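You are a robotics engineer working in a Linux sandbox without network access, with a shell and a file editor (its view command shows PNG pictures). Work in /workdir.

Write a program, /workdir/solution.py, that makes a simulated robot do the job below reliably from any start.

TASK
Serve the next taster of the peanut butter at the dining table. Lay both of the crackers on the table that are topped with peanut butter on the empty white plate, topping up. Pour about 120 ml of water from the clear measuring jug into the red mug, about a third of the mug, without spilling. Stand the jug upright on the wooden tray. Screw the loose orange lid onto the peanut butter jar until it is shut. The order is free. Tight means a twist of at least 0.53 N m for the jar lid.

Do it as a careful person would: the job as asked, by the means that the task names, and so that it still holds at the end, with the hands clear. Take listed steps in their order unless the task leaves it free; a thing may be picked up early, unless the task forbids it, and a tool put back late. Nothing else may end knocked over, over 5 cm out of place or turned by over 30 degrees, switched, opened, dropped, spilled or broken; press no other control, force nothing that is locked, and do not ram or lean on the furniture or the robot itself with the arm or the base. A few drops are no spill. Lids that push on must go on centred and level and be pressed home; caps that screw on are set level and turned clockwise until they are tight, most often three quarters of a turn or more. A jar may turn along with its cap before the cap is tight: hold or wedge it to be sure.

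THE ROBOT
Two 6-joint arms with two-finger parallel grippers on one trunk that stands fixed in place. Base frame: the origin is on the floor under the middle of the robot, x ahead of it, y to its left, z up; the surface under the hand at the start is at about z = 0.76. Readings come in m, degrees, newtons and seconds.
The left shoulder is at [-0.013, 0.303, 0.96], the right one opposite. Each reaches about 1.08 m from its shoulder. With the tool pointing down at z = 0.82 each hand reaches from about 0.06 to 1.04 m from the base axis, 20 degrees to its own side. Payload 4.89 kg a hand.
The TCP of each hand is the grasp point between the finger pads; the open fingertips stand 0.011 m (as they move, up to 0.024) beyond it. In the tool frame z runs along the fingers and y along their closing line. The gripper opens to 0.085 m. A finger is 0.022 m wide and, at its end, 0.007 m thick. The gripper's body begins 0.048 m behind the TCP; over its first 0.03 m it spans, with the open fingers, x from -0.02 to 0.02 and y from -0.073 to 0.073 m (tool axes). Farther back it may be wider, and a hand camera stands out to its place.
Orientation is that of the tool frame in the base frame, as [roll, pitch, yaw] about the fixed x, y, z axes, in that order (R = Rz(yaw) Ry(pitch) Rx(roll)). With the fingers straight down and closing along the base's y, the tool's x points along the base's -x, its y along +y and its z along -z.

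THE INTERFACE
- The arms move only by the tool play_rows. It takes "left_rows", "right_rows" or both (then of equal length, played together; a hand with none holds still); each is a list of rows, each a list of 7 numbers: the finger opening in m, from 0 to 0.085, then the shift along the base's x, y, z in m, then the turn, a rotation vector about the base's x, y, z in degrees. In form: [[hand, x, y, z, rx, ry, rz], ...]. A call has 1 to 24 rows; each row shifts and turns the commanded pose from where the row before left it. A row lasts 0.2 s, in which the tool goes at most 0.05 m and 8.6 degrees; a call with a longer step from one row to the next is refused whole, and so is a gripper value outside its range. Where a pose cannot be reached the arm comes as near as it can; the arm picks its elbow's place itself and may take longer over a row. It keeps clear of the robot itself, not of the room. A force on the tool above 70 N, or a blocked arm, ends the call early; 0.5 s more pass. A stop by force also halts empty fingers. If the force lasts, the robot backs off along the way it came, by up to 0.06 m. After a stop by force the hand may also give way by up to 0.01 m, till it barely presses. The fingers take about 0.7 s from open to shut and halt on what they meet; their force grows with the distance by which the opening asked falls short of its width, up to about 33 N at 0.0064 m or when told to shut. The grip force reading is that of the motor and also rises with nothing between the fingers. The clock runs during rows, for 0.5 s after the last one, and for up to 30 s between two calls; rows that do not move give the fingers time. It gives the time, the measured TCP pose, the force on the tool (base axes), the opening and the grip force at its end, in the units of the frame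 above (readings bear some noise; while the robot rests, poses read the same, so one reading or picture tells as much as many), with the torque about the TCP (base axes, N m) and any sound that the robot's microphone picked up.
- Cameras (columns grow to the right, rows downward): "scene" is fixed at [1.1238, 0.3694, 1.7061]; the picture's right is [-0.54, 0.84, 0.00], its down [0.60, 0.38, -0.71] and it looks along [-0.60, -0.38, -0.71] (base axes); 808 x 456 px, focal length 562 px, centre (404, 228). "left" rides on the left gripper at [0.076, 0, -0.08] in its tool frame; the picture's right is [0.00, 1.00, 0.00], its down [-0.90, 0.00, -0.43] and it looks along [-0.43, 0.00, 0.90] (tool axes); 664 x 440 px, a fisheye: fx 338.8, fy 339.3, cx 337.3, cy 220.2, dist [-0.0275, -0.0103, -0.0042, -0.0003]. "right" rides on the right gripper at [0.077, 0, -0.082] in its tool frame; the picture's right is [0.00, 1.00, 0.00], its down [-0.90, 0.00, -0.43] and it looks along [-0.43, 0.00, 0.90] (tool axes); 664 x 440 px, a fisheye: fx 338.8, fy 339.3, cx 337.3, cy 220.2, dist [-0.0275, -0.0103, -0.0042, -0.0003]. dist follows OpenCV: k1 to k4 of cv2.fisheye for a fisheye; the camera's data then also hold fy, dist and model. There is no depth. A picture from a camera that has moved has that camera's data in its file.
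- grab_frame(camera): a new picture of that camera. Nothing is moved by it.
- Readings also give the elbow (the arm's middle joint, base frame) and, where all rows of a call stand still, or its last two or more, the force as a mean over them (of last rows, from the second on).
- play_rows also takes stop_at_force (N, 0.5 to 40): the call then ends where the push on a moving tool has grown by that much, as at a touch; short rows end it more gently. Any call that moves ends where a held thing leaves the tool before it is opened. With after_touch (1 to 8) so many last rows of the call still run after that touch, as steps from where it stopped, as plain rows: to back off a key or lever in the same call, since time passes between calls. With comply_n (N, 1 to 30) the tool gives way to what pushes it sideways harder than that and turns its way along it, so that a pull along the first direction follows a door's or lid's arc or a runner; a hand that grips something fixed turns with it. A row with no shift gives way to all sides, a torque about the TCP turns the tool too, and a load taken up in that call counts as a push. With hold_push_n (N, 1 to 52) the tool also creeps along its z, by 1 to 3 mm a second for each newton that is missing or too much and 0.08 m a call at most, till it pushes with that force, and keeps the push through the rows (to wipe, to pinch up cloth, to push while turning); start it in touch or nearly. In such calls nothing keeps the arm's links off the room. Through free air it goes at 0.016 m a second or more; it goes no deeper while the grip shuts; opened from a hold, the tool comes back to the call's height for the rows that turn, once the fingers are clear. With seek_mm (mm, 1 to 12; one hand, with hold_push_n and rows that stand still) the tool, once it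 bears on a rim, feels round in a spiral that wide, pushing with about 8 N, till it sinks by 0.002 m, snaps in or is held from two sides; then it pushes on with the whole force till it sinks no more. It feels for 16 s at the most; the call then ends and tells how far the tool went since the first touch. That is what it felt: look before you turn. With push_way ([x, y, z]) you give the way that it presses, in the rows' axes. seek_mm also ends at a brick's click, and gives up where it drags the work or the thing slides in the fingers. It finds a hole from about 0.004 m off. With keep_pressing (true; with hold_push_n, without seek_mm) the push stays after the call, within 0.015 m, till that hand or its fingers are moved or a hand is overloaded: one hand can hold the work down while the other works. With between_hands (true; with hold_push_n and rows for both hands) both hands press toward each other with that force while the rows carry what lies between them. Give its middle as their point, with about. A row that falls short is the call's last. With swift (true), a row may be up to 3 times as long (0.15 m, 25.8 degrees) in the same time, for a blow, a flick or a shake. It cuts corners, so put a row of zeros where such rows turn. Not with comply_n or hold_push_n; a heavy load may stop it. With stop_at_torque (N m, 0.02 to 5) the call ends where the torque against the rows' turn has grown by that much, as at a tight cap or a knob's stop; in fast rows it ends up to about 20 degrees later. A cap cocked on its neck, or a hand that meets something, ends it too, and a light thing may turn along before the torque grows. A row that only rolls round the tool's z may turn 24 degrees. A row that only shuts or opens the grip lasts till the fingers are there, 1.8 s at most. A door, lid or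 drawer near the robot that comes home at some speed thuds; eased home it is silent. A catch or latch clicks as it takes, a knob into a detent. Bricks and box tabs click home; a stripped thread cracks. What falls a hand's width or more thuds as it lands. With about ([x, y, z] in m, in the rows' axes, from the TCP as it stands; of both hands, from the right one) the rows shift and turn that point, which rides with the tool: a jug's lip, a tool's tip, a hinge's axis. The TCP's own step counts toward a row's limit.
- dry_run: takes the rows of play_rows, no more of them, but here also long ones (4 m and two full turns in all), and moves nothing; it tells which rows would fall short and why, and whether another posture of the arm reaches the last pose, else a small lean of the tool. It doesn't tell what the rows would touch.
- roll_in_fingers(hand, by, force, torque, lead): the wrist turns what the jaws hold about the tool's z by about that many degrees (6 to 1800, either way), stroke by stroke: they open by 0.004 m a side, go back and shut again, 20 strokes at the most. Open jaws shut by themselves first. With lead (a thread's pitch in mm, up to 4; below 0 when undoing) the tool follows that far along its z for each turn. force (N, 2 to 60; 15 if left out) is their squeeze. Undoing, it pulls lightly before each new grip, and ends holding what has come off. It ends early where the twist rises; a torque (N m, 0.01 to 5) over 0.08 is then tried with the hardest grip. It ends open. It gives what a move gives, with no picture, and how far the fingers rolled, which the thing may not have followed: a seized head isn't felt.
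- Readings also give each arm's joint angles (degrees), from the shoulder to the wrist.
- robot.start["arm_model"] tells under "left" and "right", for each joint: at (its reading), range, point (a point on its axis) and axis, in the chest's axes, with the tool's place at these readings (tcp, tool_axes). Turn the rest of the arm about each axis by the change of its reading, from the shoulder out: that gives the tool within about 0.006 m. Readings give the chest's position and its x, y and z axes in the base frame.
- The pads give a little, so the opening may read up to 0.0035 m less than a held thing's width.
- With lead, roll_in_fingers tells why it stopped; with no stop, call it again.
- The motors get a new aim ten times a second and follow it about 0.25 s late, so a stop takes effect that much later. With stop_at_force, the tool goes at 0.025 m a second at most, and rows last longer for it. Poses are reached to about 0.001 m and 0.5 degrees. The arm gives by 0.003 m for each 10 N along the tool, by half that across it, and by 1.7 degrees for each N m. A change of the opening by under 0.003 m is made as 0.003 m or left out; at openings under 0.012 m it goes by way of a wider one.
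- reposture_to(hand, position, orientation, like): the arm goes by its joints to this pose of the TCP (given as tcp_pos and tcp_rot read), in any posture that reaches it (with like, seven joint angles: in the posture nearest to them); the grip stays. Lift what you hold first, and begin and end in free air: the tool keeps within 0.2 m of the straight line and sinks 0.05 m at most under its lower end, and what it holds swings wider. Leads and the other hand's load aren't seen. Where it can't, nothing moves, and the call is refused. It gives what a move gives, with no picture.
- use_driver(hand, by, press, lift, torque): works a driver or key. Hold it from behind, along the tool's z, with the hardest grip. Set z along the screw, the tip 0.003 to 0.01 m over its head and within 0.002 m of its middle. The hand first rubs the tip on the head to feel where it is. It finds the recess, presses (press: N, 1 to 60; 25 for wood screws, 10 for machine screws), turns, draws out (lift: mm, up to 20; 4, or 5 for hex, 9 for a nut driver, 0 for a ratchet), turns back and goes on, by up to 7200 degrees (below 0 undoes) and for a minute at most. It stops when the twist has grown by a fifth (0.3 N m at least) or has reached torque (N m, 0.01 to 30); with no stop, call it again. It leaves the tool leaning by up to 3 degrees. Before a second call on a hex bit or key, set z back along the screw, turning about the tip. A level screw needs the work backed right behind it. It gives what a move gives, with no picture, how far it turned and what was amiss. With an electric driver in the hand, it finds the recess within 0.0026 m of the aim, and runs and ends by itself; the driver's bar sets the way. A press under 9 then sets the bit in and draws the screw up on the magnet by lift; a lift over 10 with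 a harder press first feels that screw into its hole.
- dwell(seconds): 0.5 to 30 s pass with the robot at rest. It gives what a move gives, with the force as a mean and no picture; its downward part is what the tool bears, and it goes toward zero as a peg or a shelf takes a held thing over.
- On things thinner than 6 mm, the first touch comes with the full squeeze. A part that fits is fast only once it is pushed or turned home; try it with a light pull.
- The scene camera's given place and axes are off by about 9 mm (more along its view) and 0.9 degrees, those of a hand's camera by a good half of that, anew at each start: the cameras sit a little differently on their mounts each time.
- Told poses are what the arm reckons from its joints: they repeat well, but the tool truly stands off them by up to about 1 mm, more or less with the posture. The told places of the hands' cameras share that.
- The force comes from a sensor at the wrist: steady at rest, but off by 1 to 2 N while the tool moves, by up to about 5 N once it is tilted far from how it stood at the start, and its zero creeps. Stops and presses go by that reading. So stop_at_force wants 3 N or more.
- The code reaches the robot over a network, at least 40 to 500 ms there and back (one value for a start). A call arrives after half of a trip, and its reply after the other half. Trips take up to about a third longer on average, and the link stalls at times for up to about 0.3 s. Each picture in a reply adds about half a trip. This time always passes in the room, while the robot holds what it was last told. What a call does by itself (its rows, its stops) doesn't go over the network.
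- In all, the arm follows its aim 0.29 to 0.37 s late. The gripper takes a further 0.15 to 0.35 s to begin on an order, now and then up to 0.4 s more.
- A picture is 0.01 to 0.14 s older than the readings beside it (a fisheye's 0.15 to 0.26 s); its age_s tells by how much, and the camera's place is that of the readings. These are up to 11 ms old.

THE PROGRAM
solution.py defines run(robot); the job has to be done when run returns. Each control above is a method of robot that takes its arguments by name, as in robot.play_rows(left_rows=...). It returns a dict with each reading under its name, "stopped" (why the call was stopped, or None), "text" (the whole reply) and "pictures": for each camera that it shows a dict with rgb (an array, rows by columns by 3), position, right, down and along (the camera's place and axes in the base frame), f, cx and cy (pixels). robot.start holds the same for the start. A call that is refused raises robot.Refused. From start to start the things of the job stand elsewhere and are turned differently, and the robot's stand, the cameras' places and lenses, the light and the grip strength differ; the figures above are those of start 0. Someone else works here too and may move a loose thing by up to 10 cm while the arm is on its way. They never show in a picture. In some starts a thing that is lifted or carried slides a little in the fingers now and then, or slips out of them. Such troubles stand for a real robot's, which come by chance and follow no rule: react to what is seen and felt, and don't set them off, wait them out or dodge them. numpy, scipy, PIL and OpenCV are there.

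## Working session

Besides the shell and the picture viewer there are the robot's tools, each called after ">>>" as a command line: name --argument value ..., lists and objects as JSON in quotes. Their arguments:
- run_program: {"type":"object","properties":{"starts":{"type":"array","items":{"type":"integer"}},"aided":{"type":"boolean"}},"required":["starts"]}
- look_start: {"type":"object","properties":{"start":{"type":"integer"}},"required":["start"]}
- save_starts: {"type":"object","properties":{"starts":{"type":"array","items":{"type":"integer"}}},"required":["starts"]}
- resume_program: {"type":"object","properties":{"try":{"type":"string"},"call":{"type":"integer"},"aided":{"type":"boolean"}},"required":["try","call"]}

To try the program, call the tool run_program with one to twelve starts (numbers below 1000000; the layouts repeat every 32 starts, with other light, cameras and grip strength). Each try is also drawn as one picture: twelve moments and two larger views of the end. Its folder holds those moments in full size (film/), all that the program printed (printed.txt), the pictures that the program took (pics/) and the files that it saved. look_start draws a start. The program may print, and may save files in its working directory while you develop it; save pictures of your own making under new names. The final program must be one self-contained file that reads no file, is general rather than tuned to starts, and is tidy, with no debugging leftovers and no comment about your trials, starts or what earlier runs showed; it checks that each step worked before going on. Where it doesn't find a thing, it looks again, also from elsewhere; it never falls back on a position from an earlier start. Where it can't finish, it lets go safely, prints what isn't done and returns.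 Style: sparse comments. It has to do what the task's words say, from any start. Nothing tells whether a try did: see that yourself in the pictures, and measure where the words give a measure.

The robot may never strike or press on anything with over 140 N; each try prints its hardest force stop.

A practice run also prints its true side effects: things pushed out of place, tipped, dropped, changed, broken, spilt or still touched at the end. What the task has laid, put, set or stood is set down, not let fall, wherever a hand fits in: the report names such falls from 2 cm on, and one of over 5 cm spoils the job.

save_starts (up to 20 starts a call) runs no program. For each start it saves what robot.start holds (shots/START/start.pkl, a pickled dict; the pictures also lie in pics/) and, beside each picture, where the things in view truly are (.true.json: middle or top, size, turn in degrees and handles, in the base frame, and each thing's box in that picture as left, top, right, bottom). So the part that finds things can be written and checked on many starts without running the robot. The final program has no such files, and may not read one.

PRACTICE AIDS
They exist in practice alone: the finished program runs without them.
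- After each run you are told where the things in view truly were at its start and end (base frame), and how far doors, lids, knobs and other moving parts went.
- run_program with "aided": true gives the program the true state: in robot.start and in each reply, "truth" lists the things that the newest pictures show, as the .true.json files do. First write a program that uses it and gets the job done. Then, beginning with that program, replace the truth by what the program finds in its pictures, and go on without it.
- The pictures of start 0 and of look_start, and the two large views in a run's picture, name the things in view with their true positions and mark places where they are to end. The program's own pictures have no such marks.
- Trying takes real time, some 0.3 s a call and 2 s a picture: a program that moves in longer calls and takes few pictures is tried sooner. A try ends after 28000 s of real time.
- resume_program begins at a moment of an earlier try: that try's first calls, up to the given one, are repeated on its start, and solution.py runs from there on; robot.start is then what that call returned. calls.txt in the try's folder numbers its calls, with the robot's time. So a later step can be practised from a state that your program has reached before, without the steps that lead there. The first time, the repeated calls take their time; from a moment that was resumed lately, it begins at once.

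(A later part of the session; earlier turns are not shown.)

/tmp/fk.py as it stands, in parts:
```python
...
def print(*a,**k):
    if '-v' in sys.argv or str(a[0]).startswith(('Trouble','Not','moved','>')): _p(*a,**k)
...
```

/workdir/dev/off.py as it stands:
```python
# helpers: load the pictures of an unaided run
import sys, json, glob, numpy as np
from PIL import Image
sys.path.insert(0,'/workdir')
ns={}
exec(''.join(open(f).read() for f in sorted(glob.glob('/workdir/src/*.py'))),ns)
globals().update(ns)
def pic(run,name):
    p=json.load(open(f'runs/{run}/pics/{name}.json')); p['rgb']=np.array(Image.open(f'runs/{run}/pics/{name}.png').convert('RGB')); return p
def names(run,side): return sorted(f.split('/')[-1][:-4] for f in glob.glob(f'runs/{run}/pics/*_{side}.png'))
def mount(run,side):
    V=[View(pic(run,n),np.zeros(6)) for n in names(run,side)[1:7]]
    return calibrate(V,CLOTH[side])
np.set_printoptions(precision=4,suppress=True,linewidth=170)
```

>>> run_program --starts '[84131,85444,86757,88070,89383,90696,92009,93322,94635,95948]' --aided false

```text
start 84131: the program ran to its end; ended at 699 s after 352 calls; force stops 0; side effects: none; picture: runs/043_start84131/film.png
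truly, at the start (base frame, m): topped cracker middle [0.499, -0.4, 0.762], turned 133.0 degrees; snack plate middle [0.62, -0.08, 0.77], turned 180.0 degrees; topped cracker middle [0.523, -0.484, 0.762], turned -170.0 degrees; measuring jug middle [0.372, -0.156, 0.832], turned -98.0 degrees; mug middle [0.323, 0.181, 0.807], turned 131.0 degrees; wooden tray middle [0.349, 0.417, 0.791], turned -177.0 degrees; peanut butter jar middle [0.639, -0.548, 0.808], turned -63.0 degrees; mini pumpkin middle [0.39, -0.728, 0.957], turned -160.0 degrees; pine cone middle [0.629, -0.709, 0.943], turned -160.0 degrees; frozen button middle [0.443, -0.674, 0.837], slid to -0.0 (shut 0.0, open 0.002); pepper shaker cap middle [0.603, -0.682, 0.864], turned 180.0 degrees; silk flower bunch middle [0.374, -0.855, 1.049], turned 180.0 degrees; reheat button middle [0.443, -0.674, 0.813], slid to -0.0 (shut 0.0, open 0.002); salt shaker cap middle [0.663, -0.682, 0.864], turned 180.0 degrees; browning dial middle [0.371, -0.656, 0.809], turned to 100.0 degrees (shut 0.0, open 250.0); painted pumpkin middle [0.592, -0.818, 0.983], turned 180.0 degrees
truly, at the end (base frame, m): topped cracker middle [0.628, -0.045, 0.768], turned -103.0 degrees; snack plate middle [0.62, -0.08, 0.77], turned -180.0 degrees; topped cracker middle [0.611, -0.11, 0.768], turned 164.0 degrees; measuring jug middle [0.348, 0.429, 0.841], turned -125.0 degrees; mug middle [0.323, 0.181, 0.807], turned 131.0 degrees; wooden tray middle [0.349, 0.417, 0.791], turned -177.0 degrees; peanut butter jar middle [0.639, -0.548, 0.808], turned -66.0 degrees; brew button middle [0.82, -0.662, 1.02], slid to -0.0 (shut 0.0, open 0.002); jar lid middle [0.639, -0.548, 0.85], turned -140.0 degrees; pine cone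 middle [0.629, -0.709, 0.943], turned -160.0 degrees; pepper shaker cap middle [0.603, -0.682, 0.864], turned 180.0 degrees; salt shaker cap middle [0.663, -0.682, 0.864], turned 180.0 degrees; coffee maker lid middle [0.842, -0.796, 1.103], turned to -0.0 degrees (shut 0.0, open 100.0)
truly, parts that move: frozen button slides from 0 (shut) to 2 (open) mm: -0 at the start, -0 to -0 on the way, -0 at the end; reheat button slides from 0 (shut) to 2 (open) mm: -0 at the start, -0 to -0 on the way, -0 at the end; browning dial turns from 0 (shut) to 250 (open) degrees: 100 at the start, 100 to 100 on the way, 100 at the end; brew button slides from 0 (shut) to 2 (open) mm: -0 at the start, -0 to -0 on the way, -0 at the end; stop button slides from 0 (shut) to 2 (open) mm: -0 at the start, -0 to -0 on the way, -0 at the end; strong button slides from 0 (shut) to 2 (open) mm: -0 at the start, -0 to -0 on the way, -0 at the end; coffee maker lid turns from 0 (shut) to 100 (open) degrees: -0 at the start, -0 to -0 on the way, -0 at the end; cancel button slides from 0 (shut) to 2 (open) mm: -0 at the start, -0 to -0 on the way, -0 at the end

start 85444: the program ran to its end; ended at 788 s after 400 calls; force stops 0; side effects: none; picture: runs/043_start85444/film.png
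truly, at the start (base frame, m): topped cracker middle [0.476, -0.163, 0.762], turned 3.0 degrees; snack plate middle [0.62, -0.08, 0.77], turned -180.0 degrees; topped cracker middle [0.525, -0.423, 0.762], turned 170.0 degrees; measuring jug middle [0.342, -0.287, 0.832], turned -164.0 degrees; mug middle [0.273, 0.074, 0.807], turned 144.0 degrees; wooden tray middle [0.369, 0.327, 0.791], turned -169.0 degrees; peanut butter jar middle [0.724, -0.505, 0.808], turned 146.0 degrees; peanut butter dollop middle [0.526, -0.424, 0.768]; mini pumpkin middle [0.39, -0.728, 0.957], turned -160.0 degrees; frozen button middle [0.443, -0.674, 0.837], slid to -0.0 (shut 0.0, open 0.002); browning dial middle [0.371, -0.656, 0.809], turned to 100.0 degrees (shut 0.0, open 250.0); reheat button middle [0.443, -0.674, 0.813], slid to -0.0 (shut 0.0, open 0.002); pine cone middle [0.629, -0.709, 0.943], turned -160.0 degrees; pepper shaker cap middle [0.603, -0.682, 0.864], turned -180.0 degrees; jar lid middle [0.599, -0.256, 0.77], turned -180.0 degrees; cancel button middle [0.443, -0.674, 0.789], slid to -0.0 (shut 0.0, open 0.002)
truly, at the end (base frame, m): topped cracker middle [0.628, -0.046, 0.768], turned 74.0 degrees; snack plate middle [0.62, -0.08, 0.77], turned -180.0 degrees; topped cracker middle [0.61, -0.111, 0.768], turned -107.0 degrees; measuring jug middle [0.374, 0.334, 0.841], turned -105.0 degrees; mug middle [0.273, 0.074, 0.807], turned 144.0 degrees; wooden tray middle [0.369, 0.327, 0.791], turned -169.0 degrees; peanut butter jar middle [0.724, -0.505, 0.808], turned 135.0 degrees; brew button middle [0.82, -0.662, 1.02], slid to -0.0 (shut 0.0, open 0.002); jar lid middle [0.724, -0.505, 0.85], turned -15.0 degrees; pine cone middle [0.629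, -0.709, 0.943], turned -160.0 degrees; pepper shaker cap middle [0.603, -0.682, 0.864], turned -180.0 degrees; salt shaker cap middle [0.663, -0.682, 0.864], turned -180.0 degrees; coffee maker lid middle [0.842, -0.796, 1.103], turned to -0.0 degrees (shut 0.0, open 100.0)
truly, parts that move: frozen button slides from 0 (shut) to 2 (open) mm: -0 at the start, -0 to -0 on the way, -0 at the end; browning dial turns from 0 (shut) to 250 (open) degrees: 100 at the start, 100 to 100 on the way, 100 at the end; reheat button slides from 0 (shut) to 2 (open) mm: -0 at the start, -0 to -0 on the way, -0 at the end; cancel button slides from 0 (shut) to 2 (open) mm: -0 at the start, -0 to -0 on the way, -0 at the end; brew button slides from 0 (shut) to 2 (open) mm: -0 at the start, -0 to -0 on the way, -0 at the end; coffee maker lid turns from 0 (shut) to 100 (open) degrees: -0 at the start, -0 to -0 on the way, -0 at the end; stop button slides from 0 (shut) to 2 (open) mm: -0 at the start, -0 to -0 on the way, -0 at the end; strong button slides from 0 (shut) to 2 (open) mm: -0 at the start, -0 to -0 on the way, -0 at the end

start 86757: the program ran to its end; ended at 668 s after 355 calls; force stops 0; side effects: none; picture: runs/043_start86757/film.png
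truly, at the start (base frame, m): topped cracker middle [0.611, -0.46, 0.762], turned -159.0 degrees; snack plate middle [0.67, -0.03, 0.77], turned -180.0 degrees; topped cracker middle [0.589, -0.37, 0.762], turned -165.0 degrees; measuring jug middle [0.413, -0.218, 0.832], turned 101.0 degrees; mug middle [0.377, 0.124, 0.807], turned -15.0 degrees; wooden tray middle [0.451, 0.334, 0.791], turned -6.0 degrees; peanut butter jar middle [0.887, -0.197, 0.808], turned 35.0 degrees; mini pumpkin middle [0.44, -0.678, 0.957], turned -160.0 degrees; pine cone middle [0.679, -0.659, 0.943], turned -160.0 degrees; frozen button middle [0.493, -0.624, 0.837], slid to -0.0 (shut 0.0, open 0.002); pepper shaker cap middle [0.653, -0.632, 0.864], turned -180.0 degrees; peanut butter dollop middle [0.59, -0.37, 0.768]; peanut butter dollop middle [0.61, -0.46, 0.769]; silk flower bunch middle [0.424, -0.805, 1.049], turned 180.0 degrees; reheat button middle [0.493, -0.624, 0.813], slid to -0.0 (shut 0.0, open 0.002); browning dial middle [0.421, -0.606, 0.809], turned to 100.0 degrees (shut 0.0, open 250.0)
truly, at the end (base frame, m): topped cracker middle [0.666, -0.065, 0.768], turned 173.0 degrees; snack plate middle [0.67, -0.03, 0.77], turned 180.0 degrees; topped cracker middle [0.673, 0.004, 0.768], turned 172.0 degrees; measuring jug middle [0.446, 0.328, 0.841], turned 13.0 degrees; mug middle [0.377, 0.124, 0.807], turned -15.0 degrees; wooden tray middle [0.451, 0.334, 0.791], turned -6.0 degrees; peanut butter jar middle [0.888, -0.195, 0.808], turned 31.0 degrees; pine cone middle [0.679, -0.659, 0.943], turned -160.0 degrees; pepper shaker cap middle [0.653, -0.632, 0.864], turned -180.0 degrees; mini pumpkin middle [0.44, -0.678, 0.957], turned -160.0 degrees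; salt shaker cap middle [0.713, -0.632, 0.864], turned -180.0 degrees; painted pumpkin middle [0.642, -0.768, 0.983], turned 180.0 degrees; vinegar cruet cap middle [0.655, -0.692, 0.864], turned 180.0 degrees; frozen button middle [0.493, -0.624, 0.837], slid to -0.0 (shut 0.0, open 0.002); coffee maker lid middle [0.892, -0.746, 1.103], turned to -0.0 degrees (shut 0.0, open 100.0); silk flower bunch middle [0.424, -0.805, 1.049], turned 180.0 degrees
truly, parts that move: frozen button slides from 0 (shut) to 2 (open) mm: -0 at the start, -0 to -0 on the way, -0 at the end; reheat button slides from 0 (shut) to 2 (open) mm: -0 at the start, -0 to -0 on the way, -0 at the end; browning dial turns from 0 (shut) to 250 (open) degrees: 100 at the start, 100 to 100 on the way, 100 at the end; brew button slides from 0 (shut) to 2 (open) mm: -0 at the start, -0 to -0 on the way, -0 at the end; stop button slides from 0 (shut) to 2 (open) mm: -0 at the start, -0 to -0 on the way, -0 at the end; strong button slides from 0 (shut) to 2 (open) mm: -0 at the start, -0 to -0 on the way, -0 at the end; coffee maker lid turns from 0 (shut) to 100 (open) degrees: -0 at the start, -0 to -0 on the way, -0 at the end; cancel button slides from 0 (shut) to 2 (open) mm: -0 at the start, -0 to -0 on the way, -0 at the end

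start 88070: the program ran to its end; ended at 770 s after 347 calls; force stops 0; side effects: none; picture: runs/043_start88070/film.png
truly, at the start (base frame, m): topped cracker middle [0.604, -0.506, 0.762], turned 46.0 degrees; snack plate middle [0.67, -0.08, 0.77], turned -180.0 degrees; topped cracker middle [0.539, -0.233, 0.762], turned -78.0 degrees; measuring jug middle [0.324, -0.214, 0.832], turned 117.0 degrees; mug middle [0.31, -0.004, 0.807], turned -131.0 degrees; wooden tray middle [0.434, 0.419, 0.791], turned -43.0 degrees; peanut butter jar middle [0.692, -0.385, 0.808], turned 9.0 degrees; mini pumpkin middle [0.44, -0.728, 0.957], turned -160.0 degrees; frozen button middle [0.493, -0.674, 0.837], slid to -0.0 (shut 0.0, open 0.002); peanut butter dollop middle [0.605, -0.505, 0.769]; browning dial middle [0.421, -0.656, 0.809], turned to 100.0 degrees (shut 0.0, open 250.0); reheat button middle [0.493, -0.674, 0.813], slid to -0.0 (shut 0.0, open 0.002); pine cone middle [0.679, -0.709, 0.943], turned -160.0 degrees; pepper shaker cap middle [0.653, -0.682, 0.864], turned -180.0 degrees; peanut butter dollop middle [0.539, -0.232, 0.768]; cancel button middle [0.493, -0.674, 0.789], slid to -0.0 (shut 0.0, open 0.002)
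truly, at the end (base frame, m): topped cracker middle [0.665, -0.113, 0.768], turned 171.0 degrees; snack plate middle [0.67, -0.08, 0.77], turned 180.0 degrees; topped cracker middle [0.674, -0.045, 0.768], turned -8.0 degrees; measuring jug middle [0.427, 0.415, 0.841], turned 16.0 degrees; mug middle [0.31, -0.004, 0.807], turned -131.0 degrees; wooden tray middle [0.434, 0.419, 0.791], turned -43.0 degrees; peanut butter jar middle [0.695, -0.385, 0.808], turned 6.0 degrees; jar lid middle [0.695, -0.385, 0.85], turned -102.0 degrees; brew button middle [0.87, -0.662, 1.02], slid to -0.0 (shut 0.0, open 0.002); pine cone middle [0.679, -0.709, 0.943], turned -160.0 degrees; pepper shaker cap middle [0.653, -0.682, 0.864], turned -180.0 degrees; salt shaker cap middle [0.713, -0.682, 0.864], turned -180.0 degrees; mini pumpkin middle [0.44, -0.728, 0.957], turned -160.0 degrees
truly, parts that move: frozen button slides from 0 (shut) to 2 (open) mm: -0 at the start, -0 to -0 on the way, -0 at the end; browning dial turns from 0 (shut) to 250 (open) degrees: 100 at the start, 100 to 100 on the way, 100 at the end; reheat button slides from 0 (shut) to 2 (open) mm: -0 at the start, -0 to -0 on the way, -0 at the end; cancel button slides from 0 (shut) to 2 (open) mm: -0 at the start, -0 to -0 on the way, -0 at the end; brew button slides from 0 (shut) to 2 (open) mm: -0 at the start, -0 to -0 on the way, -0 at the end; stop button slides from 0 (shut) to 2 (open) mm: -0 at the start, -0 to -0 on the way, -0 at the end

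start 89383: the program ran to its end; ended at 740 s after 359 calls; force stops 0; side effects: none; picture: runs/043_start89383/film.png
truly, at the start (base frame, m): topped cracker middle [0.636, -0.4, 0.762], turned 159.0 degrees; snack plate middle [0.67, -0.03, 0.77], turned 180.0 degrees; topped cracker middle [0.566, -0.208, 0.762], turned -172.0 degrees; measuring jug middle [0.341, -0.149, 0.832], turned -3.0 degrees; mug middle [0.347, 0.114, 0.807], turned -80.0 degrees; wooden tray middle [0.426, 0.371, 0.791], turned 158.0 degrees; peanut butter jar middle [0.749, -0.237, 0.808], turned -67.0 degrees; pine cone middle [0.679, -0.659, 0.943], turned -160.0 degrees; peanut butter dollop middle [0.635, -0.4, 0.769]; pepper shaker cap middle [0.653, -0.632, 0.864], turned 180.0 degrees; stop button middle [0.896, -0.611, 1.002], slid to -0.0 (shut 0.0, open 0.002); salt shaker cap middle [0.713, -0.632, 0.864], turned 180.0 degrees; strong button middle [0.914, -0.613, 1.002], slid to -0.0 (shut 0.0, open 0.002); tasting card middle [0.72, -0.268, 0.76], its own corners [[0.816, -0.222, 0.76], [0.647, -0.19, 0.76], [0.624, -0.314, 0.76], [0.793, -0.346, 0.76]], 100% lying open; pepper shaker middle [0.653, -0.632, 0.826], turned 180.0 degrees; salt shaker middle [0.713, -0.632, 0.826], turned 180.0 degrees
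truly, at the end (base frame, m): topped cracker middle [0.666, -0.059, 0.768], turned -97.0 degrees; snack plate middle [0.67, -0.03, 0.77], turned 180.0 degrees; topped cracker middle [0.673, 0.008, 0.768], turned -95.0 degrees; measuring jug middle [0.432, 0.377, 0.841], turned -119.0 degrees; mug middle [0.347, 0.114, 0.807], turned -80.0 degrees; wooden tray middle [0.426, 0.371, 0.791], turned 158.0 degrees; peanut butter jar middle [0.752, -0.239, 0.808], turned -71.0 degrees; pine cone middle [0.679, -0.659, 0.943], turned -160.0 degrees; pepper shaker cap middle [0.653, -0.632, 0.864], turned 180.0 degrees; mini pumpkin middle [0.44, -0.678, 0.957], turned -160.0 degrees; salt shaker cap middle [0.713, -0.632, 0.864], turned 180.0 degrees; jar lid middle [0.752, -0.239, 0.85], turned 1.0 degrees; painted pumpkin middle [0.642, -0.768, 0.983], turned 180.0 degrees; vinegar cruet cap middle [0.655, -0.692, 0.864], turned 180.0 degrees; frozen button middle [0.493, -0.624, 0.837], slid to -0.0 (shut 0.0, open 0.002); coffee maker lid middle [0.892, -0.747, 1.103], turned to -0.0 degrees (shut 0.0, open 100.0)
truly, parts that move: stop button slides from 0 (shut) to 2 (open) mm: -0 at the start, -0 to -0 on the way, -0 at the end; strong button slides from 0 (shut) to 2 (open) mm: -0 at the start, -0 to -0 on the way, -0 at the end; coffee maker lid turns from 0 (shut) to 100 (open) degrees: -0 at the start, -0 to -0 on the way, -0 at the end; brew button slides from 0 (shut) to 2 (open) mm: -0 at the start, -0 to -0 on the way, -0 at the end; frozen button slides from 0 (shut) to 2 (open) mm: -0 at the start, -0 to -0 on the way, -0 at the end; reheat button slides from 0 (shut) to 2 (open) mm: -0 at the start, -0 to -0 on the way, -0 at the end; browning dial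 turns from 0 (shut) to 250 (open) degrees: 100 at the start, 100 to 100 on the way, 100 at the end; cancel button slides from 0 (shut) to 2 (open) mm: -0 at the start, -0 to -0 on the way, -0 at the end

start 90696: the program ran to its end; ended at 654 s after 385 calls; force stops 0; side effects: none; picture: runs/043_start90696/film.png
truly, at the start (base frame, m): topped cracker middle [0.676, -0.452, 0.762], turned 112.0 degrees; snack plate middle [0.67, -0.08, 0.77], turned -180.0 degrees; topped cracker middle [0.55, -0.48, 0.762], turned 167.0 degrees; measuring jug middle [0.424, -0.077, 0.832], turned 92.0 degrees; mug middle [0.434, 0.198, 0.807], turned -107.0 degrees; wooden tray middle [0.397, 0.439, 0.791], turned 169.0 degrees; peanut butter jar middle [0.844, -0.147, 0.808], turned 113.0 degrees; mug middle [0.735, 0.255, 0.807], turned 150.0 degrees; teaspoon middle [0.755, 0.085, 0.767], turned -85.0 degrees; jar lid middle [0.649, -0.256, 0.77], turned -180.0 degrees; peanut butter dollop middle [0.551, -0.481, 0.768]; peanut butter dollop middle [0.676, -0.451, 0.769]; teaspoon middle [0.812, 0.09, 0.767], turned -92.0 degrees; pine cone middle [0.679, -0.709, 0.943], turned -160.0 degrees
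truly, at the end (base frame, m): topped cracker middle [0.68, -0.047, 0.768], turned 73.0 degrees; snack plate middle [0.67, -0.08, 0.77], turned 180.0 degrees; topped cracker middle [0.66, -0.111, 0.768], turned -108.0 degrees; measuring jug middle [0.434, 0.425, 0.841], turned 29.0 degrees; mug middle [0.434, 0.198, 0.807], turned -107.0 degrees; wooden tray middle [0.397, 0.439, 0.791], turned 169.0 degrees; peanut butter jar middle [0.844, -0.148, 0.808], turned 109.0 degrees; pine cone middle [0.679, -0.709, 0.943], turned -160.0 degrees; pepper shaker cap middle [0.653, -0.682, 0.864], turned -180.0 degrees; salt shaker cap middle [0.713, -0.682, 0.864], turned -180.0 degrees; mini pumpkin middle [0.44, -0.728, 0.957], turned -160.0 degrees
truly, parts that move: stop button slides from 0 (shut) to 2 (open) mm: -0 at the start, -0 to -0 on the way, -0 at the end; strong button slides from 0 (shut) to 2 (open) mm: -0 at the start, -0 to -0 on the way, -0 at the end; brew button slides from 0 (shut) to 2 (open) mm: -0 at the start, -0 to -0 on the way, -0 at the end; frozen button slides from 0 (shut) to 2 (open) mm: -0 at the start, -0 to -0 on the way, -0 at the end; reheat button slides from 0 (shut) to 2 (open) mm: -0 at the start, -0 to -0 on the way, -0 at the end; browning dial turns from 0 (shut) to 250 (open) degrees: 100 at the start, 100 to 100 on the way, 100 at the end; cancel button slides from 0 (shut) to 2 (open) mm: -0 at the start, -0 to -0 on the way, -0 at the end

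start 92009: the program ran to its end; ended at 739 s after 409 calls; force stops 0; side effects: none; picture: runs/043_start92009/film.png
truly, at the start (base frame, m): topped cracker middle [0.567, -0.583, 0.762], turned -22.0 degrees; snack plate middle [0.62, -0.13, 0.77], turned -180.0 degrees; topped cracker middle [0.494, -0.319, 0.762], turned 168.0 degrees; measuring jug middle [0.281, -0.103, 0.832], turned 148.0 degrees; mug middle [0.26, 0.081, 0.807], turned -57.0 degrees; wooden tray middle [0.363, 0.343, 0.791], turned 171.0 degrees; peanut butter jar middle [0.742, -0.431, 0.808], turned 73.0 degrees; mini pumpkin middle [0.39, -0.778, 0.957], turned -160.0 degrees; peanut butter dollop middle [0.494, -0.32, 0.768]; frozen button middle [0.443, -0.724, 0.837], slid to -0.0 (shut 0.0, open 0.002); peanut butter dollop middle [0.568, -0.583, 0.769]; browning dial middle [0.371, -0.706, 0.809], turned to 100.0 degrees (shut 0.0, open 250.0); reheat button middle [0.443, -0.724, 0.813], slid to -0.0 (shut 0.0, open 0.002); pine cone middle [0.629, -0.759, 0.943], turned -160.0 degrees; pepper shaker cap middle [0.603, -0.732, 0.864], turned -180.0 degrees; jar lid middle [0.599, -0.306, 0.77], turned -180.0 degrees
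truly, at the end (base frame, m): topped cracker middle [0.615, -0.162, 0.768], turned 79.0 degrees; snack plate middle [0.62, -0.13, 0.77], turned 180.0 degrees; topped cracker middle [0.625, -0.096, 0.768], turned -97.0 degrees; measuring jug middle [0.357, 0.341, 0.841], turned 17.0 degrees; mug middle [0.26, 0.081, 0.807], turned -57.0 degrees; wooden tray middle [0.363, 0.343, 0.791], turned 171.0 degrees; peanut butter jar middle [0.742, -0.433, 0.808], turned 80.0 degrees; jar lid middle [0.743, -0.433, 0.85], turned 164.0 degrees; brew button middle [0.82, -0.712, 1.02], slid to -0.0 (shut 0.0, open 0.002); pine cone middle [0.629, -0.759, 0.943], turned -160.0 degrees; tasting card middle [0.67, -0.368, 0.76], its own corners [[0.766, -0.321, 0.76], [0.597, -0.29, 0.76], [0.574, -0.414, 0.76], [0.743, -0.445, 0.76]], 100% lying open
truly, parts that move: frozen button slides from 0 (shut) to 2 (open) mm: -0 at the start, -0 to -0 on the way, -0 at the end; browning dial turns from 0 (shut) to 250 (open) degrees: 100 at the start, 100 to 100 on the way, 100 at the end; reheat button slides from 0 (shut) to 2 (open) mm: -0 at the start, -0 to -0 on the way, -0 at the end; brew button slides from 0 (shut) to 2 (open) mm: -0 at the start, -0 to -0 on the way, -0 at the end; stop button slides from 0 (shut) to 2 (open) mm: -0 at the start, -0 to -0 on the way, -0 at the end; strong button slides from 0 (shut) to 2 (open) mm: -0 at the start, -0 to -0 on the way, -0 at the end; cancel button slides from 0 (shut) to 2 (open) mm: -0 at the start, -0 to -0 on the way, -0 at the end
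Trouble: the jar slid in the fingers
Trouble: the cracker slipped out of the right hand

start 93322: the program ran to its end; ended at 670 s after 351 calls; force stops 0; side effects: none; picture: runs/043_start93322/film.png
truly, at the start (base frame, m): topped cracker middle [0.506, -0.334, 0.762], turned -168.0 degrees; snack plate middle [0.62, -0.08, 0.77], turned -180.0 degrees; topped cracker middle [0.505, -0.247, 0.762], turned 69.0 degrees; measuring jug middle [0.401, -0.059, 0.832], turned 11.0 degrees; mug middle [0.275, 0.087, 0.807], turned 13.0 degrees; wooden tray middle [0.404, 0.445, 0.791], turned -10.0 degrees; peanut butter jar middle [0.529, -0.458, 0.808], turned -25.0 degrees; mini pumpkin middle [0.39, -0.728, 0.957], turned -160.0 degrees; pine cone middle [0.629, -0.709, 0.943], turned -160.0 degrees; frozen button middle [0.443, -0.674, 0.837], slid to -0.0 (shut 0.0, open 0.002); pepper shaker cap middle [0.603, -0.682, 0.864], turned -180.0 degrees; peanut butter dollop middle [0.505, -0.334, 0.769]; reheat button middle [0.443, -0.674, 0.813], slid to -0.0 (shut 0.0, open 0.002); browning dial middle [0.371, -0.656, 0.809], turned to 100.0 degrees (shut 0.0, open 250.0); salt shaker cap middle [0.663, -0.682, 0.864], turned -180.0 degrees; cancel button middle [0.443, -0.674, 0.789], slid to -0.0 (shut 0.0, open 0.002)
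truly, at the end (base frame, m): topped cracker middle [0.606, -0.108, 0.768], turned -114.0 degrees; snack plate middle [0.62, -0.08, 0.77], turned -180.0 degrees; topped cracker middle [0.633, -0.045, 0.768], turned 66.0 degrees; measuring jug middle [0.397, 0.441, 0.841], turned 14.0 degrees; mug middle [0.275, 0.087, 0.807], turned 13.0 degrees; wooden tray middle [0.404, 0.445, 0.791], turned -10.0 degrees; peanut butter jar middle [0.532, -0.455, 0.808], turned -27.0 degrees; jar lid middle [0.532, -0.455, 0.85], turned -178.0 degrees; brew button middle [0.82, -0.662, 1.02], slid to -0.0 (shut 0.0, open 0.002); pine cone middle [0.629, -0.709, 0.943], turned -160.0 degrees; pepper shaker cap middle [0.603, -0.682, 0.864], turned -180.0 degrees; salt shaker cap middle [0.663, -0.682, 0.864], turned -180.0 degrees; coffee maker lid middle [0.842, -0.796, 1.103], turned to -0.0 degrees (shut 0.0, open 100.0)
truly, parts that move: frozen button slides from 0 (shut) to 2 (open) mm: -0 at the start, -0 to -0 on the way, -0 at the end; reheat button slides from 0 (shut) to 2 (open) mm: -0 at the start, -0 to -0 on the way, -0 at the end; browning dial turns from 0 (shut) to 250 (open) degrees: 100 at the start, 100 to 100 on the way, 100 at the end; cancel button slides from 0 (shut) to 2 (open) mm: -0 at the start, -0 to -0 on the way, -0 at the end; brew button slides from 0 (shut) to 2 (open) mm: -0 at the start, -0 to -0 on the way, -0 at the end; coffee maker lid turns from 0 (shut) to 100 (open) degrees: -0 at the start, -0 to -0 on the way, -0 at the end

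start 94635: the program ran to its end; ended at 765 s after 404 calls; force stops 0; side effects: none; picture: runs/043_start94635/film.png
truly, at the start (base frame, m): topped cracker middle [0.576, -0.491, 0.762], turned 39.0 degrees; snack plate middle [0.62, -0.08, 0.77], turned -180.0 degrees; topped cracker middle [0.477, -0.195, 0.762], turned 79.0 degrees; measuring jug middle [0.37, -0.316, 0.832], turned 171.0 degrees; mug middle [0.401, 0.148, 0.807], turned 129.0 degrees; wooden tray middle [0.423, 0.435, 0.791], turned -179.0 degrees; peanut butter jar middle [0.768, -0.373, 0.808], turned 141.0 degrees; pine cone middle [0.629, -0.709, 0.943], turned -160.0 degrees; mini pumpkin middle [0.39, -0.728, 0.957], turned -160.0 degrees; pepper shaker cap middle [0.603, -0.682, 0.864], turned -180.0 degrees; peanut butter dollop middle [0.577, -0.49, 0.769]; brew button middle [0.82, -0.662, 1.02], slid to -0.0 (shut 0.0, open 0.002); frozen button middle [0.443, -0.674, 0.837], slid to -0.0 (shut 0.0, open 0.002); salt shaker cap middle [0.663, -0.682, 0.864], turned -180.0 degrees; peanut butter dollop middle [0.476, -0.196, 0.768]; reheat button middle [0.443, -0.674, 0.813], slid to -0.0 (shut 0.0, open 0.002)
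truly, at the end (base frame, m): topped cracker middle [0.615, -0.112, 0.768], turned 82.0 degrees; snack plate middle [0.62, -0.08, 0.77], turned -180.0 degrees; topped cracker middle [0.624, -0.045, 0.768], turned 82.0 degrees; measuring jug middle [0.417, 0.43, 0.841], turned 29.0 degrees; mug middle [0.401, 0.148, 0.807], turned 129.0 degrees; wooden tray middle [0.423, 0.435, 0.791], turned -179.0 degrees; peanut butter jar middle [0.767, -0.375, 0.808], turned 134.0 degrees; brew button middle [0.82, -0.662, 1.02], slid to -0.0 (shut 0.0, open 0.002); jar lid middle [0.767, -0.375, 0.85], turned -145.0 degrees; pine cone middle [0.629, -0.709, 0.943], turned -160.0 degrees; pepper shaker cap middle [0.603, -0.682, 0.864], turned -180.0 degrees; salt shaker cap middle [0.663, -0.682, 0.864], turned -180.0 degrees; coffee maker lid middle [0.842, -0.796, 1.103], turned to -0.0 degrees (shut 0.0, open 100.0)
truly, parts that move: brew button slides from 0 (shut) to 2 (open) mm: -0 at the start, -0 to -0 on the way, -0 at the end; frozen button slides from 0 (shut) to 2 (open) mm: -0 at the start, -0 to -0 on the way, -0 at the end; reheat button slides from 0 (shut) to 2 (open) mm: -0 at the start, -0 to -0 on the way, -0 at the end; stop button slides from 0 (shut) to 2 (open) mm: -0 at the start, -0 to -0 on the way, -0 at the end; coffee maker lid turns from 0 (shut) to 100 (open) degrees: -0 at the start, -0 to -0 on the way, -0 at the end; browning dial turns from 0 (shut) to 250 (open) degrees: 100 at the start, 100 to 100 on the way, 100 at the end; cancel button slides from 0 (shut) to 2 (open) mm: -0 at the start, -0 to -0 on the way, -0 at the end; strong button slides from 0 (shut) to 2 (open) mm: -0 at the start, -0 to -0 on the way, -0 at the end
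Trouble: the cracker slipped out of the right hand
Trouble: the cracker slipped out of the right hand

start 95948: the program ran to its end; ended at 796 s after 462 calls; force stops 0; side effects: none; picture: runs/043_start95948/film.png
truly, at the start (base frame, m): topped cracker middle [0.703, -0.466, 0.762], turned 95.0 degrees; snack plate middle [0.67, -0.08, 0.77], turned -180.0 degrees; topped cracker middle [0.523, -0.423, 0.762], turned 88.0 degrees; measuring jug middle [0.489, -0.12, 0.832], turned 90.0 degrees; mug middle [0.435, 0.068, 0.807], turned 116.0 degrees; wooden tray middle [0.418, 0.39, 0.791], turned 170.0 degrees; peanut butter jar middle [0.746, -0.337, 0.808], turned 68.0 degrees; peanut butter dollop middle [0.523, -0.424, 0.768]; mini pumpkin middle [0.44, -0.728, 0.957], turned -160.0 degrees; frozen button middle [0.493, -0.674, 0.837], slid to -0.0 (shut 0.0, open 0.002); pine cone middle [0.679, -0.709, 0.943], turned -160.0 degrees; peanut butter dollop middle [0.703, -0.465, 0.769]; pepper shaker cap middle [0.653, -0.682, 0.864], turned -180.0 degrees; jar lid middle [0.649, -0.256, 0.77], turned -180.0 degrees; reheat button middle [0.493, -0.674, 0.813], slid to -0.0 (shut 0.0, open 0.002); browning dial middle [0.421, -0.656, 0.809], turned to 100.0 degrees (shut 0.0, open 250.0)
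truly, at the end (base frame, m): topped cracker middle [0.67, -0.114, 0.768], turned -180.0 degrees; snack plate middle [0.67, -0.08, 0.77], turned -180.0 degrees; topped cracker middle [0.667, -0.045, 0.768], turned 95.0 degrees; measuring jug middle [0.409, 0.387, 0.841], turned 34.0 degrees; mug middle [0.435, 0.068, 0.807], turned 116.0 degrees; wooden tray middle [0.418, 0.39, 0.791], turned 170.0 degrees; peanut butter jar middle [0.747, -0.338, 0.808], turned 56.0 degrees; jar lid middle [0.747, -0.338, 0.85], turned -117.0 degrees; pine cone middle [0.679, -0.709, 0.943], turned -160.0 degrees; pepper shaker cap middle [0.653, -0.682, 0.864], turned -180.0 degrees; salt shaker cap middle [0.713, -0.682, 0.864], turned -180.0 degrees; mini pumpkin middle [0.44, -0.728, 0.957], turned -160.0 degrees
truly, parts that move: frozen button slides from 0 (shut) to 2 (open) mm: -0 at the start, -0 to -0 on the way, -0 at the end; reheat button slides from 0 (shut) to 2 (open) mm: -0 at the start, -0 to -0 on the way, -0 at the end; browning dial turns from 0 (shut) to 250 (open) degrees: 100 at the start, 100 to 100 on the way, 100 at the end; brew button slides from 0 (shut) to 2 (open) mm: -0 at the start, -0 to -0 on the way, -0 at the end; cancel button slides from 0 (shut) to 2 (open) mm: -0 at the start, -0 to -0 on the way, -0 at the end
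Trouble: the cracker slipped out of the right hand
Trouble: the cracker slipped out of the right hand
```

```bash
cd /workdir; cat dev/u1.py; python3 dev/u1.py 043; for d in runs/043_*; do echo $d; cat $d/printed.txt; done
```

```text
# u1.py RUN : from the pictures of unaided runs: water in the mug
exec(open('dev/off.py').read())
ims=[]
for d in sorted(glob.glob(f'runs/{sys.argv[1]}_*')):
    run=d.split('/')[1]; m=mount(run,'left'); N=names(run,'left')[7:]
    V=[(n,View(pic(run,n),m)) for n in N]
    keys=[tuple(v.told[0].round(3)) for n,v in V]
    key=max(keys,key=keys.count); W=[x for x,k in zip(V,keys) if np.abs(np.subtract(k,key)).max()<.002]
    mug=max(Mug.find([W[0][1]],around(W[0][1].position,.16),2),key=lambda t:t.rating)
    ml=[mug.water([v]) for n,v in W]
    print(run,mug.position[:2],[None if x is None else round(x) for x in ml[-(99 if len(sys.argv)>2 else 6):]],W[-1][0])
    v=W[-1][1]; c=v.project(at_height(mug.position,.07)).round()
    ims.append(Image.fromarray(v.rgb).crop((c[0]-90,c[1]-90,c[0]+90,c[1]+90)).resize((300,300),Image.BICUBIC))
im=Image.new('RGB',(1500,300*((len(ims)+4)//5)))
for i,p in enumerate(ims): im.paste(p,(300*(i%5),300*(i//5)))
im.save('out/a.png')
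043_start84131 [0.3343 0.1682] [106, 107, 110, 118, 120, 120] 166_left
043_start85444 [0.2871 0.0655] [106, 107, 115, 119, 125, 121] 185_left
043_start86757 [0.3599 0.1265] [97, 99, 108, 106, 123, 122] 157_left
043_start88070 [0.3217 0.0101] [93, 98, 100, 109, 119, 115] 164_left
043_start89383 [0.3447 0.1326] [106, 109, 112, 117, 121, 118] 171_left
043_start90696 [0.4381 0.2153] [114, 114, 115, 117, 121, 118] 182_left
043_start92009 [0.2504 0.0956] [108, 108, 116, 117, 120, 116] 173_left
043_start93322 [0.2564 0.0831] [91, 100, 100, 106, 118, 114] 161_left
043_start94635 [0.4111 0.1345] [115, 115, 115, 117, 129, 129] 170_left
043_start95948 [0.4422 0.0523] [95, 103, 112, 116, 118, 114] 180_left
runs/043_start84131
runs/043_start85444
runs/043_start86757
runs/043_start88070
runs/043_start89383
runs/043_start90696
runs/043_start92009
Trouble: the jar slid in the fingers
Trouble: the cracker slipped out of the right hand
runs/043_start93322
runs/043_start94635
Trouble: the cracker slipped out of the right hand
Trouble: the cracker slipped out of the right hand
runs/043_start95948
Trouble: the cracker slipped out of the right hand
Trouble: the cracker slipped out of the right hand
```

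View /workdir/out/a.png

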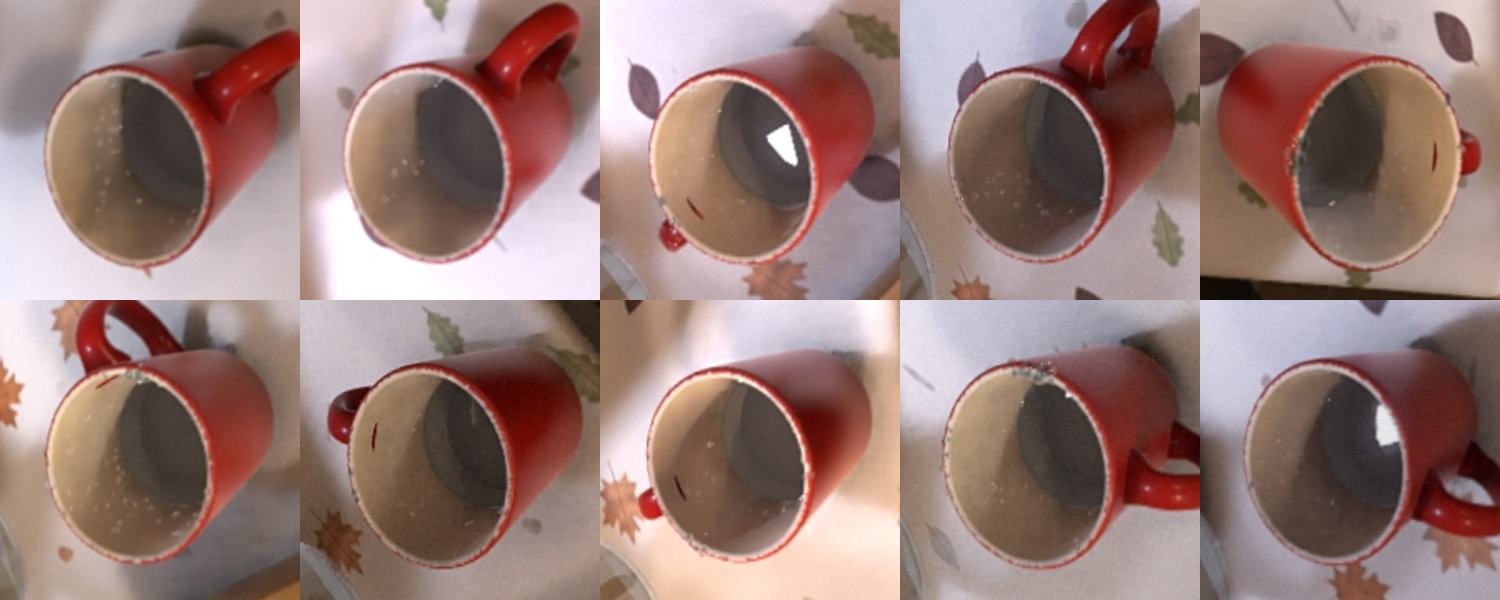

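View /workdir/runs/043_start95948/film.png

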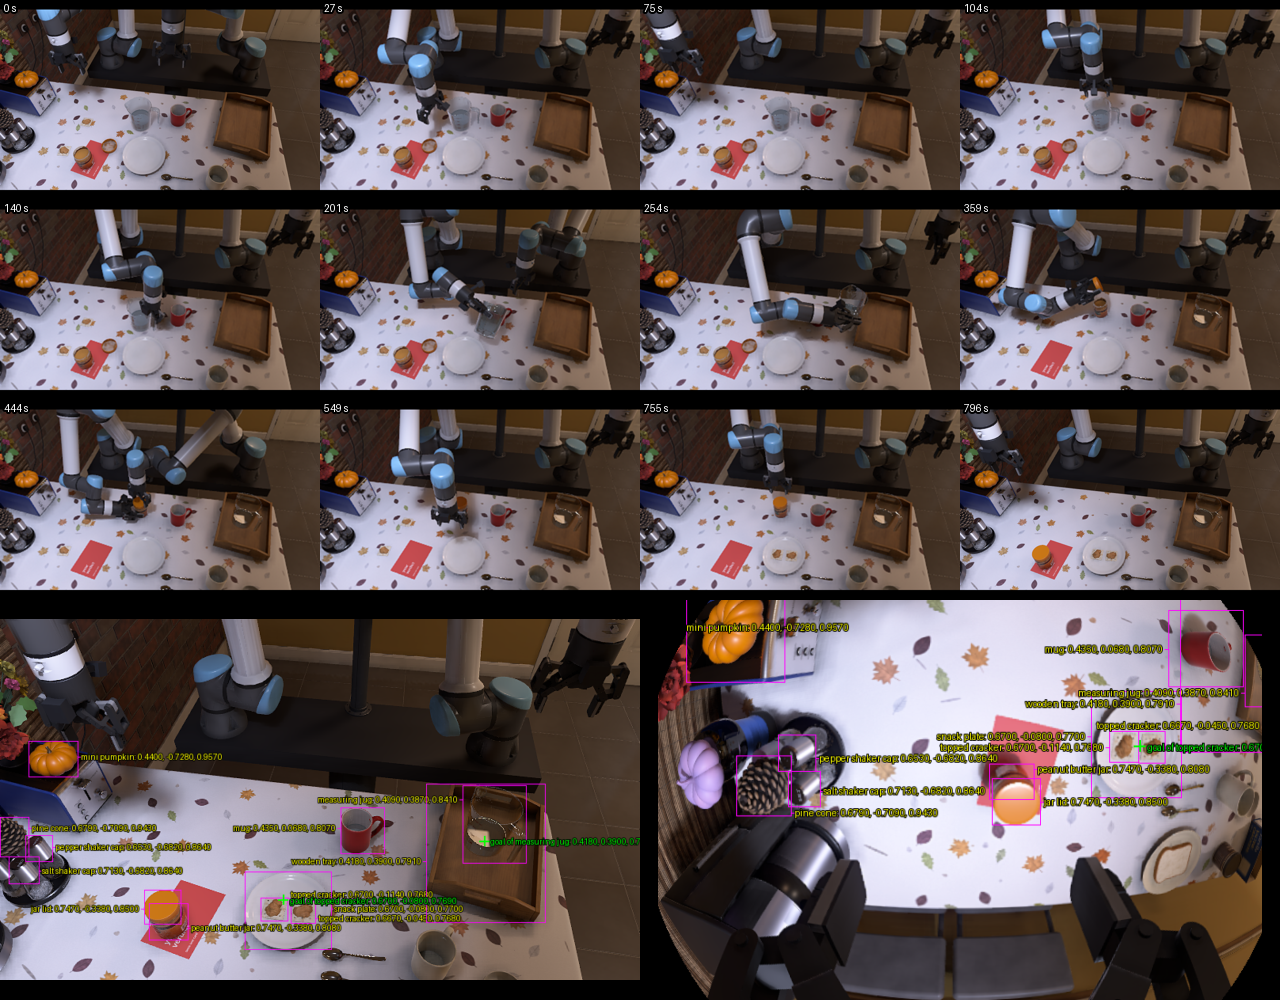

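```bash
cd /workdir; ls runs/043_start86757 runs/043_start86757/film; head -c 1500 runs/043_start86757/calls.txt; python3 - <<'E'
import glob
from PIL import Image, ImageDraw
ims=[]
for d in sorted(glob.glob('runs/043_*')):
    f=sorted(glob.glob(d+'/film/*'))
    f=[x for x in f if x.endswith(('png','jpg'))]
    im=Image.open(f[-1]).convert('RGB'); print(d,f[-1],im.size)
    w,h=im.size
    im=im.crop((0,int(h*.3),w,h)); im=im.resize((808,int(im.size[1]*808/w)))
    ImageDraw.Draw(im).text((4,4),d[-5:],fill=(255,255,0)); ims.append(im)
W,H=ims[0].size
m=Image.new('RGB',(2*W,5*H))
for i,p in enumerate(ims): m.paste(p,(W*(i%2),H*(i//2)))
m.save('out/b.png')
E
```

```text
runs/043_start86757:
calls.txt
film
film.png
pics
printed.txt
solution.py

runs/043_start86757/film:
00_0s.png
01_24s.png
02_48s.png
03_98s.png
04_126s.png
05_163s.png
06_204s.png
07_260s.png
08_330s.png
09_457s.png
10_565s.png
11_668s.png
1 2.8 s play_rows
2 5.3 s play_rows
3 6.5 s dwell
4 6.6 s grab_frame
5 8.9 s play_rows
6 10.1 s dwell
7 10.2 s grab_frame
8 14.0 s play_rows
9 15.1 s dwell
10 15.3 s grab_frame
11 19.0 s play_rows
12 20.1 s dwell
13 20.3 s grab_frame
14 23.3 s play_rows
15 24.4 s dwell
16 24.6 s grab_frame
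17 28.1 s play_rows
18 29.3 s dwell
19 29.4 s grab_frame
20 35.4 s play_rows
21 37.0 s play_rows
22 38.2 s dwell
23 38.3 s grab_frame
24 42.0 s play_rows
25 43.2 s dwell
26 43.3 s grab_frame
27 46.4 s play_rows
28 47.6 s dwell
29 47.7 s grab_frame
30 51.3 s play_rows
31 54.7 s play_rows
32 55.9 s dwell
33 56.0 s grab_frame
34 59.6 s play_rows
35 60.8 s dwell
36 60.9 s grab_frame
37 64.2 s play_rows
38 65.4 s dwell
39 65.5 s grab_frame
40 79.6 s play_rows
41 82.5 s play_rows
42 83.6 s dwell
43 83.8 s grab_frame
44 87.7 s play_rows
45 88.9 s dwell
46 89.1 s grab_frame
47 92.8 s play_rows
48 94.0 s dwell
49 94.1 s grab_frame
50 97.9 s play_rows
51 99.0 s dwell
52 99.2 s grab_frame
53 102.8 s play_rows
54 103.9 s dwell
55 104.1 s grab_frame
56 109.3 s play_rows
57 110.7 s play_rows
58 111.8 s dwell
59 112.1 s grab_frame
60 114.3 s play_rows
61 118.2 s play_rows
62 120.0 s play_rows
63 122.1 s play_rows
64 124.0 s play_rows
65 126.2 s play_rows
66 129.1 s play_rows
67 130.2 s dwell
68 130.4 s grab_frame
69 135.8 s play_rows
70 141.4 s play_rows
71 145.7 s play_rows
72 146.8 s dwell
73 147.0 s grab_frame
74 149.4 s play_rows
75 150.5 s dwell
76 150.7 s grab_frame
77 150.9 s grab_frame
78 154.9 s runs/043_start84131 runs/043_start84131/film/11_699s.png (640, 400)
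runs/043_start85444 runs/043_start85444/film/11_788s.png (640, 400)
runs/043_start86757 runs/043_start86757/film/11_668s.png (640, 400)
runs/043_start88070 runs/043_start88070/film/11_770s.png (640, 400)
runs/043_start89383 runs/043_start89383/film/11_740s.png (640, 400)
runs/043_start90696 runs/043_start90696/film/11_654s.png (640, 400)
runs/043_start92009 runs/043_start92009/film/11_739s.png (640, 400)
runs/043_start93322 runs/043_start93322/film/11_670s.png (640, 400)
runs/043_start94635 runs/043_start94635/film/11_765s.png (640, 400)
runs/043_start95948 runs/043_start95948/film/11_796s.png (640, 400)
```

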